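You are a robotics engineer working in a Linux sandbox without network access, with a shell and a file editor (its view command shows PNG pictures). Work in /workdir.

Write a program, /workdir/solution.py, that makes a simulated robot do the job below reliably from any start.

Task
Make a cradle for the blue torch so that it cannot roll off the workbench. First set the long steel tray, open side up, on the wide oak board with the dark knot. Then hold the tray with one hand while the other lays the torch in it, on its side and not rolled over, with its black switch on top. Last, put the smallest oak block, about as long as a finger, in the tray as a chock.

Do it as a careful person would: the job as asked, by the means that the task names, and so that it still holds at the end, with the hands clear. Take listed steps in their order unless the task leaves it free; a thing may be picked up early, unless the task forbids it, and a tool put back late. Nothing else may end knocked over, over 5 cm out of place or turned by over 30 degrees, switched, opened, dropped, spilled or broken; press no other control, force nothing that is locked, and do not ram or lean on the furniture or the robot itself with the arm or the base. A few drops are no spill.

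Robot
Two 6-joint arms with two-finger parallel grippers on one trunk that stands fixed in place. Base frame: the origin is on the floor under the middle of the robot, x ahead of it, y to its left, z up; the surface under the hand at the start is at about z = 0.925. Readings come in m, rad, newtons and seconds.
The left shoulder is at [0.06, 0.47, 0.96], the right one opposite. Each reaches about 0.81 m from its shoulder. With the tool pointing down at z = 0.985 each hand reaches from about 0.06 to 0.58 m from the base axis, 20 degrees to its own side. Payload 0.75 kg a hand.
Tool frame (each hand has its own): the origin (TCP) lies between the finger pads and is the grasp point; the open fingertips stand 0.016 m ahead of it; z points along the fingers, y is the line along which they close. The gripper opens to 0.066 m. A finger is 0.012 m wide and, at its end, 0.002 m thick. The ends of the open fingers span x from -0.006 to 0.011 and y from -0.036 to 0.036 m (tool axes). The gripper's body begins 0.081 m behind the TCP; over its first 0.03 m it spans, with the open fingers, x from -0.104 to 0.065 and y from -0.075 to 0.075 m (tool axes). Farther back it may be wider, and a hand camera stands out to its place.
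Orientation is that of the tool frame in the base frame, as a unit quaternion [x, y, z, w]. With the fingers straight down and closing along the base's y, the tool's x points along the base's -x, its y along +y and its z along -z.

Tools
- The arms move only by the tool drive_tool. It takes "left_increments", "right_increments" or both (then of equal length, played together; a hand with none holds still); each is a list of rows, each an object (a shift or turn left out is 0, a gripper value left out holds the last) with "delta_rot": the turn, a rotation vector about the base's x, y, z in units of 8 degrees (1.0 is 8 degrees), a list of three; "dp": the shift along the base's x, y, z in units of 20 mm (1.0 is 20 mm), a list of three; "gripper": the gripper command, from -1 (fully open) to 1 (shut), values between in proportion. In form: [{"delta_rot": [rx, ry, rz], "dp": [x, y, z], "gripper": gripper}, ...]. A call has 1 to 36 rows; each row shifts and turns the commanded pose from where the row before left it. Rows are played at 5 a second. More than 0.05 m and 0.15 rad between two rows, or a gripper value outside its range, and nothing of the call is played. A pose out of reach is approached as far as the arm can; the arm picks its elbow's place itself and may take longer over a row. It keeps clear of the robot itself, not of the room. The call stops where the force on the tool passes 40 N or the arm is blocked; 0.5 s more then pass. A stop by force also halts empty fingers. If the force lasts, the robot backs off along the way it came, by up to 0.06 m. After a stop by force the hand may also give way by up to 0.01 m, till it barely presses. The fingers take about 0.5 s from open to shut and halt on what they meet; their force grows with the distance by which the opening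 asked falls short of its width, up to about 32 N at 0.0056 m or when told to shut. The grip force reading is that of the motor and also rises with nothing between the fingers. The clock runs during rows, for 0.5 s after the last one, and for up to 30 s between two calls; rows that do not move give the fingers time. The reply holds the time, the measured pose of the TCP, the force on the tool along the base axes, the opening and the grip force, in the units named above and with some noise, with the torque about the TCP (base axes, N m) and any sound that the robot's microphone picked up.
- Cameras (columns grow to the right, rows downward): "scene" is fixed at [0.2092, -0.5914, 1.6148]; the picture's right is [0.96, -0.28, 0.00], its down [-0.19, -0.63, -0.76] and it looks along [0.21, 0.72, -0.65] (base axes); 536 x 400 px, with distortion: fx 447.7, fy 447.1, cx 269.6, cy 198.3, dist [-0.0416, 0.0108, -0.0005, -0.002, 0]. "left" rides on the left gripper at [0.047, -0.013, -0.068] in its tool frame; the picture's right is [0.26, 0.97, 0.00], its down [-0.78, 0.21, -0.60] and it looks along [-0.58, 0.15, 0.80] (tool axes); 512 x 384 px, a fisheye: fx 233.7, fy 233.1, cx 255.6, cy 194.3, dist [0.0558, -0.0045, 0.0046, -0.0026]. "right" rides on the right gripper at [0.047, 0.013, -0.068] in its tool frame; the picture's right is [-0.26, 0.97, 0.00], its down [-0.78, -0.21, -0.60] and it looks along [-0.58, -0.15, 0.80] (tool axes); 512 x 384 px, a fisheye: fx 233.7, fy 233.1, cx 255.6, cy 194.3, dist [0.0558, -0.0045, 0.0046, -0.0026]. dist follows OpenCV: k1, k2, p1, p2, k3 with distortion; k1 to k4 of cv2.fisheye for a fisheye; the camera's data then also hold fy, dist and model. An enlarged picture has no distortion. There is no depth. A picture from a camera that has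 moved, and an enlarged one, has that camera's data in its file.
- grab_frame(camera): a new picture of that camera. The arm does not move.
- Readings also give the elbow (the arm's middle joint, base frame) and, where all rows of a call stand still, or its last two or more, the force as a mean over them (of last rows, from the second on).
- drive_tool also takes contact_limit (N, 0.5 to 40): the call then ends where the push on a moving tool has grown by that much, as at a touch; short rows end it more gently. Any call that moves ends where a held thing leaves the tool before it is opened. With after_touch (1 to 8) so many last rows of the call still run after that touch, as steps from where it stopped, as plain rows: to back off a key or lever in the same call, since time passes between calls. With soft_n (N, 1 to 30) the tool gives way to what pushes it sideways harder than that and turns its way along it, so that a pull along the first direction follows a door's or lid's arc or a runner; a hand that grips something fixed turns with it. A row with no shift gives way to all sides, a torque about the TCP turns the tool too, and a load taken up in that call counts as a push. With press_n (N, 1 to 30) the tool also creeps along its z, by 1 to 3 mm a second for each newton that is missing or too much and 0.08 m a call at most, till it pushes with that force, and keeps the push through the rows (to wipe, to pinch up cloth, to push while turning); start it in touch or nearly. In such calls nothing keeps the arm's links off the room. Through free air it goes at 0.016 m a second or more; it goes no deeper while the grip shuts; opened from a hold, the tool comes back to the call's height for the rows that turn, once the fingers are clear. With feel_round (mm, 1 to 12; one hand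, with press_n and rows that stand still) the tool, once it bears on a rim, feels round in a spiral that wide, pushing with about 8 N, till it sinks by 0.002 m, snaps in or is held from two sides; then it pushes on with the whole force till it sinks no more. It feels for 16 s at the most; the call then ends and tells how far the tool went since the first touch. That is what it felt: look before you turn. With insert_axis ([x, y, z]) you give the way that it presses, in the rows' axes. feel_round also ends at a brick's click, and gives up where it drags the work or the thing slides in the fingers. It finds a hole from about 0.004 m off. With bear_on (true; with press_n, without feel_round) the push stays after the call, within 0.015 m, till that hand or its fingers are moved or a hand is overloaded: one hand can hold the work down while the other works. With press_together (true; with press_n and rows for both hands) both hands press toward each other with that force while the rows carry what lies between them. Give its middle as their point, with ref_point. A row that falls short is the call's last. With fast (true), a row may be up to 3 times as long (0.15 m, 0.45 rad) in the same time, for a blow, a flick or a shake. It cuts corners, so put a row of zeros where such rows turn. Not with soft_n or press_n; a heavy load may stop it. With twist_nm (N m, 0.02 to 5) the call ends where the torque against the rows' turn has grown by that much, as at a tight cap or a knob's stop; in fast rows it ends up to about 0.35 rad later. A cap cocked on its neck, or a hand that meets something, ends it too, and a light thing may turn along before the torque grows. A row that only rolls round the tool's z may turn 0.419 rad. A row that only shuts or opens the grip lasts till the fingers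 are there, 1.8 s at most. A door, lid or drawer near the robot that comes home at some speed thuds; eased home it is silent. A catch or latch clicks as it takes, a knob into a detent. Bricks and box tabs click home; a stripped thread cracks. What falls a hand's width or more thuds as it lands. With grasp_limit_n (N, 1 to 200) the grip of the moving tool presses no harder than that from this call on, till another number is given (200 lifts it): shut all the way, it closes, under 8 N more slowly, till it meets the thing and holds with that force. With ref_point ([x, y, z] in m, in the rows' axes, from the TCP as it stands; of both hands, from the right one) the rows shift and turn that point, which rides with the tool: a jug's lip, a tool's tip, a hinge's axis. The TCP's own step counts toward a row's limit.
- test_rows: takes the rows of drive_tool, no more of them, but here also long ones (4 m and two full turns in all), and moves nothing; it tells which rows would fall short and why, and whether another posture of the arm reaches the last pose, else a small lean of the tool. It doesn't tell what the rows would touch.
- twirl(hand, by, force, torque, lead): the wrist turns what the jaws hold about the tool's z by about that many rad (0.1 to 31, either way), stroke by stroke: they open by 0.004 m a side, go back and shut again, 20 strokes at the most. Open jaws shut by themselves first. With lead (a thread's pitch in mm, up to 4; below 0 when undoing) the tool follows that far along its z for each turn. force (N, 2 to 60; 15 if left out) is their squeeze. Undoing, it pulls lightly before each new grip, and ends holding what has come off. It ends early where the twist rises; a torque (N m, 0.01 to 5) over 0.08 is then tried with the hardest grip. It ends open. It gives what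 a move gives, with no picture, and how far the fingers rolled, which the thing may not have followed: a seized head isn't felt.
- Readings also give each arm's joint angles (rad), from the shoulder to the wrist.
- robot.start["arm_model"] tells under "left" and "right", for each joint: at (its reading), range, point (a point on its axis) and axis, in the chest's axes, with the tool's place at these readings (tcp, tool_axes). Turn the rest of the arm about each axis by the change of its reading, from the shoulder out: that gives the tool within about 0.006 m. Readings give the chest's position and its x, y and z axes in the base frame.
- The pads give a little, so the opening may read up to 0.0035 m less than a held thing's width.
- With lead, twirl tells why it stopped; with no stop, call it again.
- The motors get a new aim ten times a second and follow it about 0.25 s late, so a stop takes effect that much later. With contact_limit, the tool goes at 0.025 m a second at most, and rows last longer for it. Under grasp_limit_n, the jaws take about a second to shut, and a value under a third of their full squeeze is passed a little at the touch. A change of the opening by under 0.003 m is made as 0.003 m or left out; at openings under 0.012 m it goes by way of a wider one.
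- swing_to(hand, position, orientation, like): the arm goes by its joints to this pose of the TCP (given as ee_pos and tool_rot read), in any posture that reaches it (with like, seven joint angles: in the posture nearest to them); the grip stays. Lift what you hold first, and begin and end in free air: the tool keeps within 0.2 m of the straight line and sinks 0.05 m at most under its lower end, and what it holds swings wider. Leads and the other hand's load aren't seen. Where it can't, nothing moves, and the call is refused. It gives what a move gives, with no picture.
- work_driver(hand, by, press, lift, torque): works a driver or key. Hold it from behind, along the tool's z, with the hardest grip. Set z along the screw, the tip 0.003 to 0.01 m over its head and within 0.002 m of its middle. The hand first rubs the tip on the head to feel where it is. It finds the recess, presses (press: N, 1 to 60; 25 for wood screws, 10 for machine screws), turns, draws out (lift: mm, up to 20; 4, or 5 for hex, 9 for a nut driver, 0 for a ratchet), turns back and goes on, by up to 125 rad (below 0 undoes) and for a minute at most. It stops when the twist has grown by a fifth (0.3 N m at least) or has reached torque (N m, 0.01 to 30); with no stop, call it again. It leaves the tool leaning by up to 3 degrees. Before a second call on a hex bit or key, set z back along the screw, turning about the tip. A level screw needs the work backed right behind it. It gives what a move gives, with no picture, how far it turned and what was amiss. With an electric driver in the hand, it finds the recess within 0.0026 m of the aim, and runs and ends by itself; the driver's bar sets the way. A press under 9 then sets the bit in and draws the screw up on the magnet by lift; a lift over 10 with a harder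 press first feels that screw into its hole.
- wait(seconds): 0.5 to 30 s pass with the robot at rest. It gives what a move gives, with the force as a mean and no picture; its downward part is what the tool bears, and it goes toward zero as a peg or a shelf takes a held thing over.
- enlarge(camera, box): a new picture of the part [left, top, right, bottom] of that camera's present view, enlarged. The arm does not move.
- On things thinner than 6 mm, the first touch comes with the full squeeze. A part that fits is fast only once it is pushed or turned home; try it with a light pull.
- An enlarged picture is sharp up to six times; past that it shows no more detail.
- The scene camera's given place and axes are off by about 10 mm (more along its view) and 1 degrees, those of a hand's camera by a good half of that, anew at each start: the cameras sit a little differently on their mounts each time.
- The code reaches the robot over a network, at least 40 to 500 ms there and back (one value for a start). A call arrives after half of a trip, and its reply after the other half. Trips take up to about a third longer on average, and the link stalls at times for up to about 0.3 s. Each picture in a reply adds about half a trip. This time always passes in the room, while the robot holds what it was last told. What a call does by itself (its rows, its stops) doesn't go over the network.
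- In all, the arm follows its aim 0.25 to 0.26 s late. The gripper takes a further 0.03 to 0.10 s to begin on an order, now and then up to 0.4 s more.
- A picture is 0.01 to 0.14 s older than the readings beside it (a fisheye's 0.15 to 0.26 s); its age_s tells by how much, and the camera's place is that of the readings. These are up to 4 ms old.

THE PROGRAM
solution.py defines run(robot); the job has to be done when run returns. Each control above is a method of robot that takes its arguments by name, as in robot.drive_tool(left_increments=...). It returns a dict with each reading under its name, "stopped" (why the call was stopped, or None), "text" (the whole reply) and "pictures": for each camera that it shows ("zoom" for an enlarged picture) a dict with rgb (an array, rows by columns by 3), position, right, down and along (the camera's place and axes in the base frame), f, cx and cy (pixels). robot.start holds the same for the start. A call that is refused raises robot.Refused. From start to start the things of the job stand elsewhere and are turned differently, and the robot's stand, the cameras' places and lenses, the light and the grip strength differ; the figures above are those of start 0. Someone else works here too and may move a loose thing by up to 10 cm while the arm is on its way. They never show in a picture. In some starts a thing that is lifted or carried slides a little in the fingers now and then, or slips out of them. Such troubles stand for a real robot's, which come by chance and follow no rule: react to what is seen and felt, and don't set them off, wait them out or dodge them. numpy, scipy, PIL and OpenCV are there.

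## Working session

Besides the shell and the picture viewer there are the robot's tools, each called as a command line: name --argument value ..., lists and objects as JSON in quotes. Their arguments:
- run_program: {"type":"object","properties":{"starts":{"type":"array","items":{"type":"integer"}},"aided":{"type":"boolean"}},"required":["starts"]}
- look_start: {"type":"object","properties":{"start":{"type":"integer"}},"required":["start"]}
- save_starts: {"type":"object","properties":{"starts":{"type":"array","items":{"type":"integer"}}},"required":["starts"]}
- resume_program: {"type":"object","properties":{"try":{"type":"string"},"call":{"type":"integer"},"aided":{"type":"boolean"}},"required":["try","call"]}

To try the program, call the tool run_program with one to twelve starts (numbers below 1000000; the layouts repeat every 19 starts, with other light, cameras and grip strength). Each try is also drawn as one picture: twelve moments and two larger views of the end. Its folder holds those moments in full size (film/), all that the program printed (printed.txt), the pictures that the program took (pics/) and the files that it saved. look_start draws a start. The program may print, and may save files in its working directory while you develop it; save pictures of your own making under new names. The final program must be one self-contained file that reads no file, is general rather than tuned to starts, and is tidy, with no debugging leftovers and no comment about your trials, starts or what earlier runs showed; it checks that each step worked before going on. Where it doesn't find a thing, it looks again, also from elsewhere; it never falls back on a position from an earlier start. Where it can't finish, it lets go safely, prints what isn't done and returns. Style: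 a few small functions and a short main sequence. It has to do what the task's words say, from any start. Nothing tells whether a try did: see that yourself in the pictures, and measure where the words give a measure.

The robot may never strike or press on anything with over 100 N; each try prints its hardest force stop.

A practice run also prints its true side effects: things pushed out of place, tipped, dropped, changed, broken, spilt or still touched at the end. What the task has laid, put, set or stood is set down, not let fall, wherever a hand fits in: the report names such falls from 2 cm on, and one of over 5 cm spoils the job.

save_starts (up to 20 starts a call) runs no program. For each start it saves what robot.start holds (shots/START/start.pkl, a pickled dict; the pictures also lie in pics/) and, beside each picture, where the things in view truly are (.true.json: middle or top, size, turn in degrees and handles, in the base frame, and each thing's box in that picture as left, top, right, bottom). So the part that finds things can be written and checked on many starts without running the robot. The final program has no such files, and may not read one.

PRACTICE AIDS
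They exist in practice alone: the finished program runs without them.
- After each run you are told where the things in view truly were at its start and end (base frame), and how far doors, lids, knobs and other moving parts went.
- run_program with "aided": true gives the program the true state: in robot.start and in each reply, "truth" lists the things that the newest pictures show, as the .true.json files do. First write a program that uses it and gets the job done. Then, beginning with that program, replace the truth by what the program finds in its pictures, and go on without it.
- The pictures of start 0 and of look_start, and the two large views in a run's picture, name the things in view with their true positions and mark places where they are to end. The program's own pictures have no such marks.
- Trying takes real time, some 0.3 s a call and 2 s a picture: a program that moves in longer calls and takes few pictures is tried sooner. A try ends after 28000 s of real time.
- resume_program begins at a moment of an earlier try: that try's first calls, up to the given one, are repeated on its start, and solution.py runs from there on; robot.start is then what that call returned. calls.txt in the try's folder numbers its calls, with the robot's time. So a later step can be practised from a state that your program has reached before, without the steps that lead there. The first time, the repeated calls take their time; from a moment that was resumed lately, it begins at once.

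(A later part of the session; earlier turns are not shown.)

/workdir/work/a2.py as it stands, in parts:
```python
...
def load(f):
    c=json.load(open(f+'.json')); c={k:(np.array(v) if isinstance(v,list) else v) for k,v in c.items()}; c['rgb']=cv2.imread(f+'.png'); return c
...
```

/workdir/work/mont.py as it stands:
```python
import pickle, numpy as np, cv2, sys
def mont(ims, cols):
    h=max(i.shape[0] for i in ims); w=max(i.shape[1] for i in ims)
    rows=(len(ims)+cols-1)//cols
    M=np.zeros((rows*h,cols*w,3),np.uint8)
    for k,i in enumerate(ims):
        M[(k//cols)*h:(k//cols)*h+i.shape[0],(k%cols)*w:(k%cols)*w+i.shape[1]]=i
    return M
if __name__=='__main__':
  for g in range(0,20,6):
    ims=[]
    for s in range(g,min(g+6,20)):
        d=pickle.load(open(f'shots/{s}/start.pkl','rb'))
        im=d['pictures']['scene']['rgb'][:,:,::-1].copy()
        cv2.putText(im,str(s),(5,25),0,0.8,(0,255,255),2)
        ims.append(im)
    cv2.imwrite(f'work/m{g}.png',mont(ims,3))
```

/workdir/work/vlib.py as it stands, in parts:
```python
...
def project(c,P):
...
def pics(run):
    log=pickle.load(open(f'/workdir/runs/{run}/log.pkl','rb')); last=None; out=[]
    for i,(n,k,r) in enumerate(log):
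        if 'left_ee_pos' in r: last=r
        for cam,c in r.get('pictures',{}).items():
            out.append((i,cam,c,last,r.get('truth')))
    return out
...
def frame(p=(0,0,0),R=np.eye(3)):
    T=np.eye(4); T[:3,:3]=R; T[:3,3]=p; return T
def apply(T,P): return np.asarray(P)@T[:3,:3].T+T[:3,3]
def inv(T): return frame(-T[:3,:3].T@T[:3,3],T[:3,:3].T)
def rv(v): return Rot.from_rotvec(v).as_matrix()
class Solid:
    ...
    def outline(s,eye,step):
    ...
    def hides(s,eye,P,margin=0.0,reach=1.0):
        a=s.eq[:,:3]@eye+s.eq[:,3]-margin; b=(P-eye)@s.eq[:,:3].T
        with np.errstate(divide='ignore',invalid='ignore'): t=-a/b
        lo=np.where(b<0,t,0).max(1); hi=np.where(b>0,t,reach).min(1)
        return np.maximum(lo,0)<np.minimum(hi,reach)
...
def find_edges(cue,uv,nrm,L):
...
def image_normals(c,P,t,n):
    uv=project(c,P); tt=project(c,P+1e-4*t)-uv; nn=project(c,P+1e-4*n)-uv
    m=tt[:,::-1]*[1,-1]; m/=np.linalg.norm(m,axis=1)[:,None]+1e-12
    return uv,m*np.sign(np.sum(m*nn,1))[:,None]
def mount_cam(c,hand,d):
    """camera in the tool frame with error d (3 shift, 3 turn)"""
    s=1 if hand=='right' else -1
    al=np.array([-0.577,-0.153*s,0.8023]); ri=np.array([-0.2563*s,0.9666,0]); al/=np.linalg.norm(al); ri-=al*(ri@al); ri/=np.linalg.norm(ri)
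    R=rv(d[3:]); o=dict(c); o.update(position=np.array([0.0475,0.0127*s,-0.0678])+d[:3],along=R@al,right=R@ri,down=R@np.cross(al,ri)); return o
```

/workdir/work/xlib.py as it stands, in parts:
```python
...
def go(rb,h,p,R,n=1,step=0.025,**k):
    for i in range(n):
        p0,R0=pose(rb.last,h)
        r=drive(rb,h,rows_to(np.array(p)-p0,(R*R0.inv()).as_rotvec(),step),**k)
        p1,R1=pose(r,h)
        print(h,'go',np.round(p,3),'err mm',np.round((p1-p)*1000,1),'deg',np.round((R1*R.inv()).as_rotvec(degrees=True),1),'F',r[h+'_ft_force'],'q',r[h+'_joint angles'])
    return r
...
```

View /workdir/work/s.png

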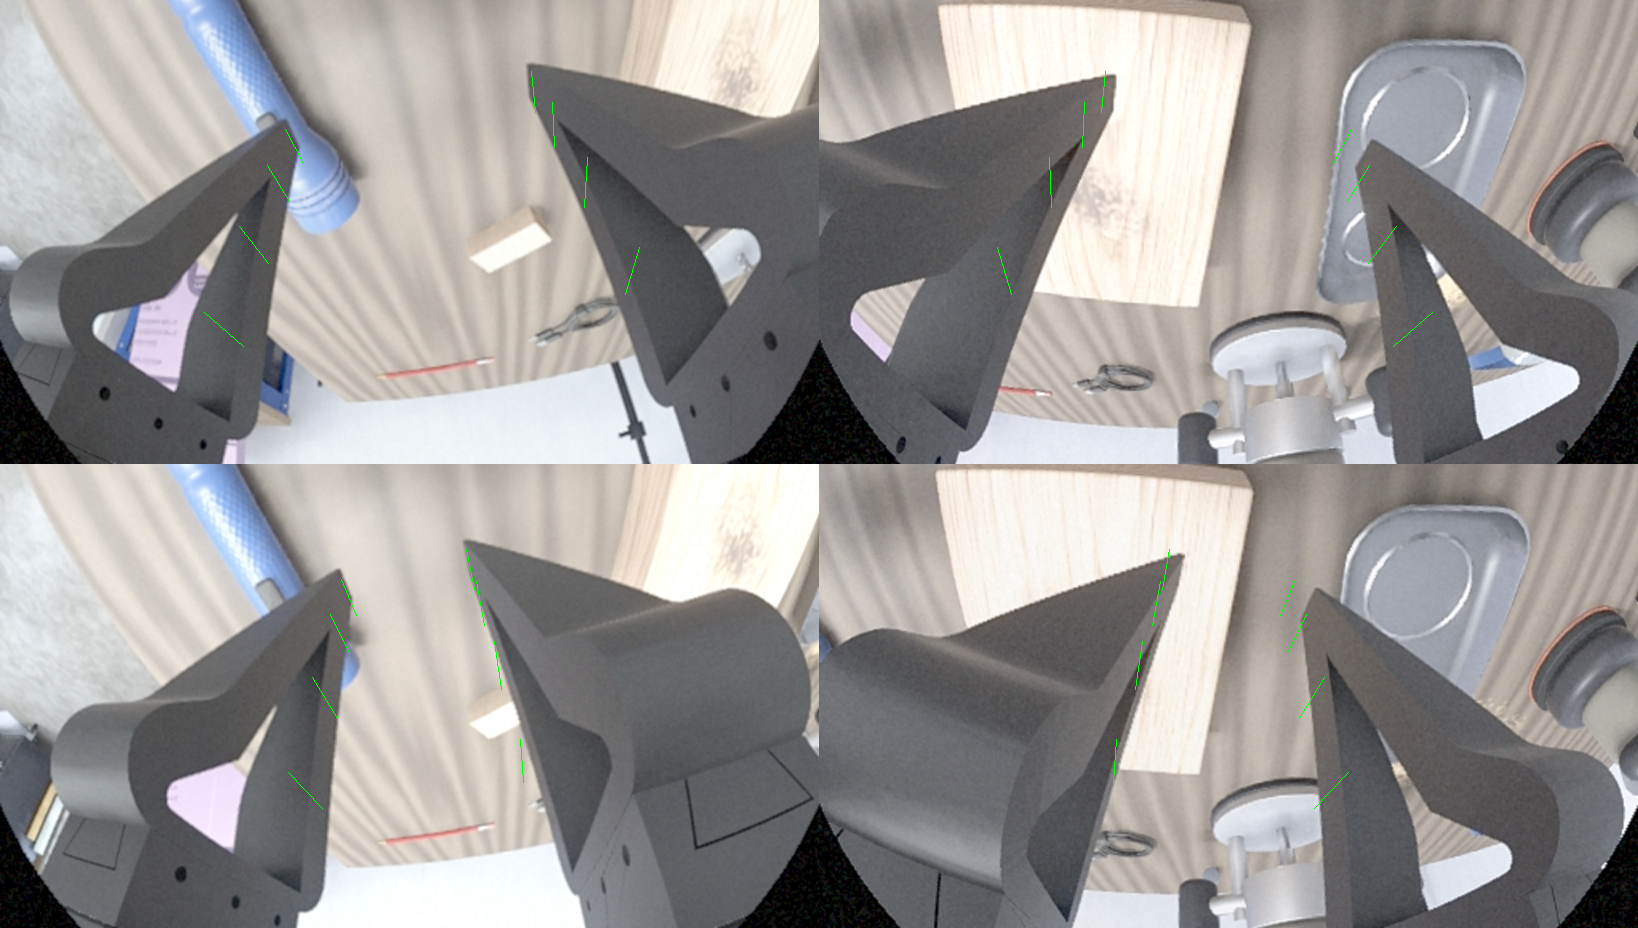

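```bash
cd /workdir; cat > work/a4.py <<'E'
import sys; sys.path.insert(0,'work')
from vlib import *
from mont import mont
from scipy.optimize import least_squares
from scipy.sparse import lil_matrix
views=[]
P=[p for p in pics('004_start18') if p[1] in('left','right') and p[0]>0][:8]
for i,cam,c,last,_ in P: views.append((0 if cam=='right' else 1,cam,c,last[cam+'_opening']))
for s in range(18):
    d=pickle.load(open(f'shots/{s}/start.pkl','rb'))
    for j,cam in enumerate(('right','left')): views.append((2+2*s+j,cam,d['pictures'][cam],d[cam+'_opening']))
nc=38
ZB=-0.02
def verts(sh,o,s):
    x0,x1,t0,x2,x3,t1,y0,y1,t2=sh
    return np.array([[x0,y0,.016],[x1,y0,.016],[x0,y0+t0,.016],[x1,y0+t0,.016],[x2,y1,ZB],[x3,y1,ZB],[x2,y1+t2,ZB],[x3,y1+t1,ZB]])*[1,s,1]+[0,s*o/2,0]
sh0=np.array([-.006,.006,.002,-.007,.018,.014,0,0,.014]); x=np.r_[sh0,np.zeros(nc*6)]
cues=[-np.log(cv2.GaussianBlur(v[2]['rgb'].astype(np.float32).mean(2),(0,0),0.7)+15) for v in views]
for L in (20,12,6,3,2):
    obs=[]
    for (ci,cam,c,o),cue in zip(views,cues):
        m=mount_cam(c,cam,x[9+6*ci:15+6*ci])
        for s in (1,-1):
            V=verts(x[:9],o,s); S=Solid(V+np.random.RandomState(0).randn(8,3)*1e-7); eye=m['position']
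            front=S.eq[:,:3]@eye+S.eq[:,3]>0; e=S.e[front[S.f]!=front[S.g]]
            W=[];T=[]
            for a,b in e:
                if a>3 and b>3: continue
                Ln=np.linalg.norm(V[a]-V[b])
                if Ln<0.004: continue
                for u in np.linspace(0.15,0.85,8):
                    w=np.zeros(8); w[a]=1-u; w[b]=u; W.append(w); T.append((V[b]-V[a])/Ln)
            W=np.array(W);T=np.array(T); Pp=W@V; n=np.cross(T,Pp-eye); n/=np.linalg.norm(n,axis=1)[:,None]; n*=np.sign(np.sum(n*(Pp-S.mid),1))[:,None]
            uv,nr=image_normals(m,Pp,T,n); off,st=find_edges(cue,uv,nr,L); k=st>0.25
            obs.append((ci,cam,c,o,s,W[k],(uv+nr*off[:,None])[k],nr[k]))
    def res(x):
        out=[]
        for ci,cam,c,o,s,W,q,nr in obs:
            m=mount_cam(c,cam,x[9+6*ci:15+6*ci]); out.append(np.sum((project(m,W@verts(x[:9],o,s))-q)*nr,1)*(2 if ci<2 else 1))
        out.append((x[9:].reshape(-1,6)/[.003,.003,.003,.007,.007,.007]).ravel()*0.7); out.append((x[:9]-sh0)/np.array([.002,.002,.001,.005,.005,.005,.001,.002,.003]))
        return np.concatenate(out)
    n=len(res(x)); J=lil_matrix((n,len(x))); r=0
    for ob in obs:
        k=len(ob[5]); J[r:r+k,:9]=1; J[r:r+k,9+6*ob[0]:15+6*ob[0]]=1; r+=k
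    for j in range(nc*6): J[r+j,9+j]=1
    J[r+nc*6:,:9]=1
    x=least_squares(res,x,jac_sparsity=J,loss='soft_l1',f_scale=1.0,x_scale=0.001,max_nfev=15).x
    print(L,x[:9]*1000,np.median(np.abs(res(x))))
D=x[9:].reshape(-1,6); print('mean',D.mean(0)*1000,'\nsd',D.std(0)*1000,'\nmax',np.abs(D).max(0)*1000); print(D[:2]*1000)
print('right',D[::2].mean(0)*1000,'left',D[1::2].mean(0)*1000)
ims=[]
for ci,cam,c,o in views[:8]+views[12:16]:
    m=mount_cam(c,cam,D[ci]); im=cv2.resize((255*(c['rgb'][:,:,::-1]/255.)**0.6).astype(np.uint8),None,fx=1.5,fy=1.5,interpolation=cv2.INTER_CUBIC)
    for s in (1,-1):
        Pp,_,_=Solid(verts(x[:9],o,s)).outline(m['position'],0.002)
        for q in (project(m,Pp)+0.5)*1.5-0.5: cv2.circle(im,tuple(np.round(q).astype(int)),1,(0,255,0),-1)
    ims.append(im[170:420,180:600])
cv2.imwrite('work/s.png',mont(ims,4))
E
time python3 work/a4.py
```

```text
20 [ -2.911    7.7876  -0.5177 -13.6039  15.0165  13.8292   0.0022   3.0314  14.    ] 0.42542315638288997
12 [ -2.6623   7.2292  -1.439  -15.4162  14.3473  13.7686   1.5509   3.708   14.    ] 0.14103946349254382
6 [ -2.6471   7.2507  -1.3568 -15.3854  14.4217  13.6433   1.4857   3.652   14.    ] 0.12256162426930256
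3 [ -2.6577   7.2329  -1.3497 -15.3805  14.3945  13.6734   1.4816   3.6481  14.    ] 0.11254356399626309
2 [ -2.6554   7.2389  -1.3105 -15.397   14.3636  13.7101   1.4454   3.6474  14.    ] 0.11246979998377252
mean [-0.3956 -0.0432 -1.1378 -1.225  -0.1983  0.3648] 
sd [3.9894 3.4621 4.7269 4.7377 3.1409 9.622 ] 
max [12.373   7.0344 11.3059 10.6205  9.0439 40.9134]
[[  0.0221   0.8814  -3.7236   8.4828   0.8693 -10.7524]
 [ -0.6055  -3.6415   3.9908   4.5713   3.3084  -6.1812]]
right [-0.2914  0.3859 -1.7958 -1.0941 -0.1988  1.4371] left [-0.4999 -0.4723 -0.4798 -1.3559 -0.1978 -0.7075]
real	0m16.510s
user	0m15.721s
sys	0m0.440s
```

View /workdir/work/s.png

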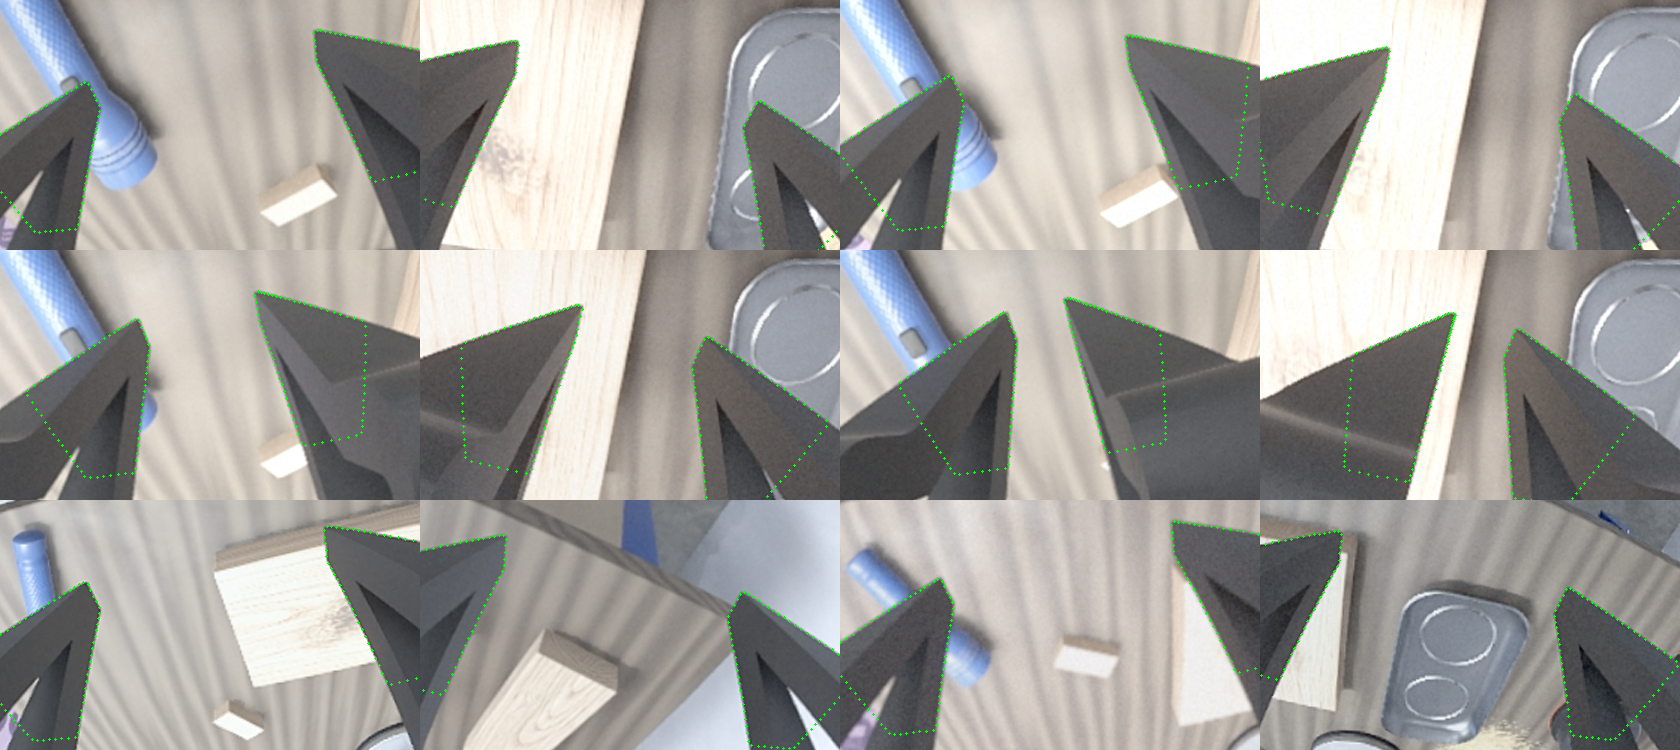

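```bash
cd /workdir
cat >> work/vlib.py <<'E'
def box_pts(l,w,h): return np.array([[a*l/2,b*w/2,c*h] for a in(-1,1) for b in(-1,1) for c in(0,1)])
def rounded(l,w,r,z,n=7):
    out=[]
    for k,(a,b) in enumerate(((1,1),(-1,1),(-1,-1),(1,-1))):
        t=np.linspace(0,np.pi/2,n)+k*np.pi/2
        out.append(np.c_[a*(l/2-r)+r*np.cos(t),b*(w/2-r)+r*np.sin(t),t*0+z])
    return np.vstack(out)
def lathe(prof,n=32):
    t=np.arange(n)*2*np.pi/n
    return np.vstack([np.c_[t*0+s,r*np.cos(t),r*np.sin(t)] for s,r in prof])
def finger_pts(o,s):
    return np.array([[x,y,z] for xs,ys,z in (((-.0027,.0072),(.0001,.0014),.016),((-.0154,.0144),(.0036,.0174),-.02)) for x in xs for y in ys])*[1,s,1]+[0,s*o/2,0]
def finger_cover(o,s):
    a=np.array([[x,y,z] for xs,ys,z in (((-.0027,.0072),(.0001,.0014),.016),((-.0154,.0144),(.0036,.0174),-.02),((-.032,.012),(.006,.03),-.065)) for x in xs for y in ys])
    b=np.array([[x,y,z] for x,z in ((.013,-.018),(.026,-.033),(.03,-.045),(.02,-.07),(-.01,-.07),(-.01,-.02)) for y in (.003,.022)])
    return [Solid(p*[1,s,1]+[0,s*o/2,0]) for p in (a,b)]
TORCH_REST=frame([0,0,0.0193],rv([0,-np.radians(2.9),0]))
def shapes(tr=(0.225,0.125,0.036,0.207,0.107),to=(0.015,0.022,0.021,0.042,0.0825)):
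    l,w,r,l2,w2=tr; r1,r2,s1,s2,e=to
    return {'tray':[Solid(np.vstack([rounded(l,w,r,0.0225),rounded(l-.002,w-.002,r-.001,0.024),rounded(l2,w2,r-(w-w2)/2,0.002)]))],
      'board':[Solid(box_pts(0.2,0.14,0.038))],'top':[Solid(box_pts(0.2,0.14,0.0002)+[0,0,0.0378])],'block':[Solid(box_pts(0.06,0.03,0.02))],
      'torch':[Solid(apply(TORCH_REST,lathe([(-e,r1-.002),(-e+.002,r1),(s1+0.005,r1)]))),Solid(apply(TORCH_REST,lathe([(s1,r1),(s2,r2),(e-.001,r2),(e,r2-.001)])))]}
def cues(c):
    g=cv2.GaussianBlur(c['rgb'].astype(np.float32),(0,0),0.7); cool=(g[...,2]-g[...,0])/(g[...,2]+g[...,0]+20); lum=np.log(g.mean(2)+15)
    return {'tray':cool/0.05,'torch':cool/0.1,'top':lum/0.12,'dark':-lum/0.25}
def truth_poses(T):
    N={'magnetic parts tray':('tray',90),'thick oak sample':('top',90),'torch':('torch',0),'oak scrap':('block',0)}; out={}
    for t in T:
        if t['name'] in N:
            n,o=N[t['name']]; out[n]=frame([*t['centre'][:2],t['foot_top_z'][0]],rv([0,0,np.radians(t['yaw']+o)]))
    return out
def calib_mount(c,hand,o,d=np.zeros(6)):
    from scipy.optimize import least_squares
    cue=cues(c)['dark']
    for L in (24,12,6,3):
        m=mount_cam(c,hand,d); O=[Solid(finger_pts(o,s)).outline(m['position'],0.0015) for s in (1,-1)]
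        P,t,n=[np.vstack(a) for a in zip(*O)]; k=P[:,2]>-0.015; P,t,n=P[k],t[k],n[k]
        uv,nr=image_normals(m,P,t,n); off,st=find_edges(cue,uv,nr,L); k=st>1; q=uv+nr*off[:,None]
        d=least_squares(lambda d:np.r_[np.sum((project(mount_cam(c,hand,d),P[k])-q[k])*nr[k],1),d/[.004,.004,.004,.006,.006,.006]],d,loss='soft_l1',x_scale=0.001).x
    return d
def cam_at(m,T):
    o=dict(m); o['position']=apply(T,m['position'])
    for k in('right','down','along'): o[k]=T[:3,:3]@m[k]
    return o
def tool(r,h): return frame(r[h+'_ee_pos'],Rot.from_quat(r[h+'_tool_rot']).as_matrix())
E
cat > work/a5.py <<'E'
import sys; sys.path.insert(0,'work')
from vlib import *
from mont import mont
from scipy.optimize import least_squares
run=sys.argv[1]
PP=[p for p in pics(run) if p[1] in('left','right')]
SH=shapes(); poses={}
for p in pics(run)[:3]: poses.update(truth_poses(p[4]))
D={}
for i,cam,c,last,_ in PP[:2]: D[cam]=calib_mount(c,cam,last[cam+'_opening']); print(cam,D[cam]*1000)
ims=[]; out=[]
for i,cam,c,last,_ in PP:
    m=mount_cam(c,cam,D[cam]); T0=tool(last,cam); C=cues(c); cover=sum([finger_cover(last[cam+'_opening'],s) for s in(1,-1)],[])
    def TT(x): return frame(T0[:3,3]+x[:3],rv(x[3:])@T0[:3,:3])
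    x=np.zeros(6)
    for L in (28,20,12,6,3,3):
        T=TT(x); v=cam_at(m,T); obs=[]
        for n in ('tray','top','torch'):
            eye=apply(inv(poses[n]),v['position'])
            for S in SH[n]:
                P,t,nn=S.outline(eye,0.004); k=np.ones(len(P),bool)
                for S2 in SH[n]:
                    if S2 is not S: k&=~S2.hides(eye,P,0.0005,2)
                P=apply(poses[n],P[k]); t=t[k]@poses[n][:3,:3].T; nn=nn[k]@poses[n][:3,:3].T
                uv,nr=image_normals(v,P,t,nn)
                k=(uv[:,0]>4)&(uv[:,0]<507)&(uv[:,1]>4)&(uv[:,1]<379)&(np.hypot(*(uv-[255.6,194.3]).T)<262)
                for F in cover: k&=~F.hides(m['position'],apply(inv(T),P),0.0015)
                if k.sum()==0: continue
                off,st=find_edges(C[n],uv[k],nr[k],L); g=st>1
                obs.append((P[k][g],(uv[k]+nr[k]*off[:,None])[g],nr[k][g]))
        if not obs: break
        P,q,nr=[np.vstack(a) for a in zip(*obs)]
        f=lambda x:np.r_[np.sum((project(cam_at(m,TT(x)),P)-q)*nr,1),x/[.005,.005,.005,.06,.06,.06]*1.5]
        sol=least_squares(f,x,loss='cauchy',f_scale=max(1,L/5),x_scale=[.001]*3+[.01]*3); x=sol.x
    if not obs: continue
    sd=np.sqrt(np.diag(np.linalg.inv(sol.jac.T@sol.jac)))
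    print(i,cam,'n',len(P),'med %.2f'%np.median(np.abs(f(x))),'dp',np.round(x[:3]*1000,1),'rot',np.round(np.degrees(x[3:]),1),'tool',np.round(np.degrees(T0[:3,:3].T@x[3:]),1),'sd',np.round(sd[:3]*1000,1),'q',np.round(np.delete(last[cam+'_joint angles'],2),2))
    out.append((cam,last,x,sol.jac.T@sol.jac))
    im=c['rgb'][:,:,::-1].copy()
    for u in project(cam_at(m,TT(x)),P): cv2.circle(im,tuple(np.round(u).astype(int)),1,(0,255,0),-1)
    for F in cover:
        for u in project(m,F.outline(m['position'],0.001)[0]): cv2.circle(im,tuple(np.round(u).astype(int)),1,(0,0,255),-1)
    cv2.putText(im,str(i),(5,25),0,0.8,(0,255,255),2); ims.append(cv2.resize(im,None,fx=0.7,fy=0.7,interpolation=cv2.INTER_AREA))
cv2.imwrite('work/s.png',mont(ims[2:22],5)); pickle.dump(out,open(f'work/err_{run}.pkl','wb'))
E
time python3 work/a5.py 003_start18
```

```text
right [-0.0065  1.0666 -3.1645 10.1436 -1.343  -8.4927]
left [ -0.5645  -4.1184   4.1888   2.7768   0.1009 -10.6128]
0 right n 129 med 0.52 dp [-10.4  22.6  16.4] rot [ 2.5 -0.4 -2.7] tool [-2.5 -0.4  2.7] sd [3.  3.  3.5] q [1.06 0.41 0.74 0.   2.01 1.06]
5 right n 169 med 1.11 dp [ 2.5 47.8 24.3] rot [-5.1 -1.1 -4. ] tool [4.9 1.6 4. ] sd [1.9 2.6 1.1] q [0.79 0.37 0.92 0.   1.85 0.26]
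37 right n 159 med 0.58 dp [14.7 20.6 23. ] rot [ 0.9  3.3 -3.4] tool [-2.4  2.4  3.5] sd [1.6 2.  1. ] q [0.79 0.37 0.87 0.   1.88 0.26]
41 right n 220 med 0.72 dp [-11.3  34.   -3.1] rot [-0.8 -4.9 -5.1] tool [ 5.2 -2.9  3.9] sd [0.8 0.8 0.9] q [ 0.9   0.56  0.64 -0.03  1.68  0.11]
45 right n 204 med 0.25 dp [-7.9  9.2  5.7] rot [ 3.3 -2.1 -2. ] tool [ 0.3 -3.8  2.1] sd [0.4 0.3 0.3] q [ 0.94  0.75  0.55 -0.08  1.32  0.15]
49 right n 187 med 0.28 dp [-8.6  8.1  6.7] rot [ 3.3 -1.8 -2. ] tool [ 0.6 -3.7  2.1] sd [0.4 0.3 0.2] q [ 0.92  0.84  0.51 -0.03  1.18  0.05]
53 right n 182 med 0.57 dp [ 12.  -21.3   0.9] rot [7.1 0.3 2. ] tool [-5.1 -5.2  1.3] sd [1.6 0.7 0.8] q [ 0.92  0.98  0.24 -0.03  1.27  0.04]
57 right n 177 med 0.36 dp [-6.1 15.3  4.4] rot [ 2.6 -2.5 -2.4] tool [-3.1 -1.6  2.6] sd [1.  0.7 0.7] q [ 0.91  0.51  0.74 -0.12  1.53  1.45]
61 right n 168 med 0.15 dp [-4.5 12.5  5.4] rot [ 3.4 -3.  -0.9] tool [-3.6  2.   2.2] sd [1.6 0.8 1. ] q [ 0.98  0.74  0.24 -0.35  1.89  2.17]
65 right n 103 med 0.25 dp [-4.7 13.2 -2.5] rot [ 1.9 -1.4 -2.1] tool [-0.3  2.3  2.2] sd [4.9 1.3 3. ] q [ 0.91  0.92  0.21 -0.04  1.92  3.04]
69 right n 58 med 0.32 dp [ 0.1 37.4 -0.8] rot [-1.3 -6.1  0.1] tool [-6.   0.8  1.6] sd [1.7 3.1 0.7] q [ 0.85  1.08  0.18 -0.02  2.2   2.73]
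73 right n 122 med 0.45 dp [-2.8 13.2  2.2] rot [ 1.  -2.2 -2.8] tool [-1.  -2.3  2.8] sd [0.7 1.1 0.2] q [0.75 0.4  1.05 0.01 1.7  0.75]
77 right n 288 med 0.40 dp [-3.7  9.7  2.6] rot [ 1.4 -3.3 -2.7] tool [ 3.3 -1.4  2.7] sd [0.6 0.3 0.3] q [ 0.75  0.39  1.06  0.    1.7  -0.83]
82 left n 125 med 0.23 dp [ 5.5 33.4  7.6] rot [-7.9  3.6  1.8] tool [ 7.9  3.6 -1.8] sd [1.2 2.2 1.4] q [ 0.52  0.36  0.95 -0.01  1.84  0.52]
86 left n 97 med 0.23 dp [ 6.4 25.   7.1] rot [-8.3  4.2  1.7] tool [ 8.2  4.2 -1.8] sd [1.1 1.4 0.9] q [0.46 0.51 0.88 0.   1.75 0.47]
90 left n 111 med 0.37 dp [ 0.6  6.1 -3.5] rot [2.  2.4 0.6] tool [ 0.2  3.1 -0.7] sd [0.7 0.4 0.4] q [ 0.44  0.35  1.23  0.07  1.4  -0.36]
94 left n 230 med 0.27 dp [ 1.5  4.2 -2.1] rot [2.4 2.8 0.8] tool [ 2.6  2.4 -1.3] sd [0.8 0.3 0.4] q [ 0.32  0.48  0.93  0.17  1.68 -1.23]
98 left n 232 med 0.27 dp [ 4.   8.2 -2.6] rot [3.  1.8 1.3] tool [-1.2  3.4 -1.1] sd [0.4 0.3 0.3] q [ 0.76  0.52  0.79  0.    1.58 -0.02]
102 left n 160 med 0.17 dp [ 4.4  7.  -5.8] rot [3.2 1.8 1.4] tool [-1.5  3.6 -0.7] sd [0.8 0.2 0.2] q [ 0.8   0.46  1.04 -0.01  1.11  0.02]
106 left n 225 med 0.37 dp [ 1.7  7.4 -6.6] rot [2.3 0.9 0.8] tool [-2.3 -1.2 -0.3] sd [0.8 0.4 0.6] q [0.75 0.33 1.1  0.01 1.26 1.55]
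110 left n 32 med 0.30 dp [ 0.9  4.2 -0.8] rot [2.2 0.5 1. ] tool [-0.5 -2.3 -1. ] sd [2.  7.6 3.3] q [0.55 0.21 1.48 0.   1.44 2.12]
114 left n 123 med 0.54 dp [ -2.4 -12.6  16.1] rot [4.8 6.1 4.7] tool [-6.   6.1 -2.8] sd [0.3 1.4 0.4] q [ 0.64  0.04  1.76 -0.23  1.07  0.71]
real	0m4.755s
user	0m3.798s
sys	0m0.215s
```

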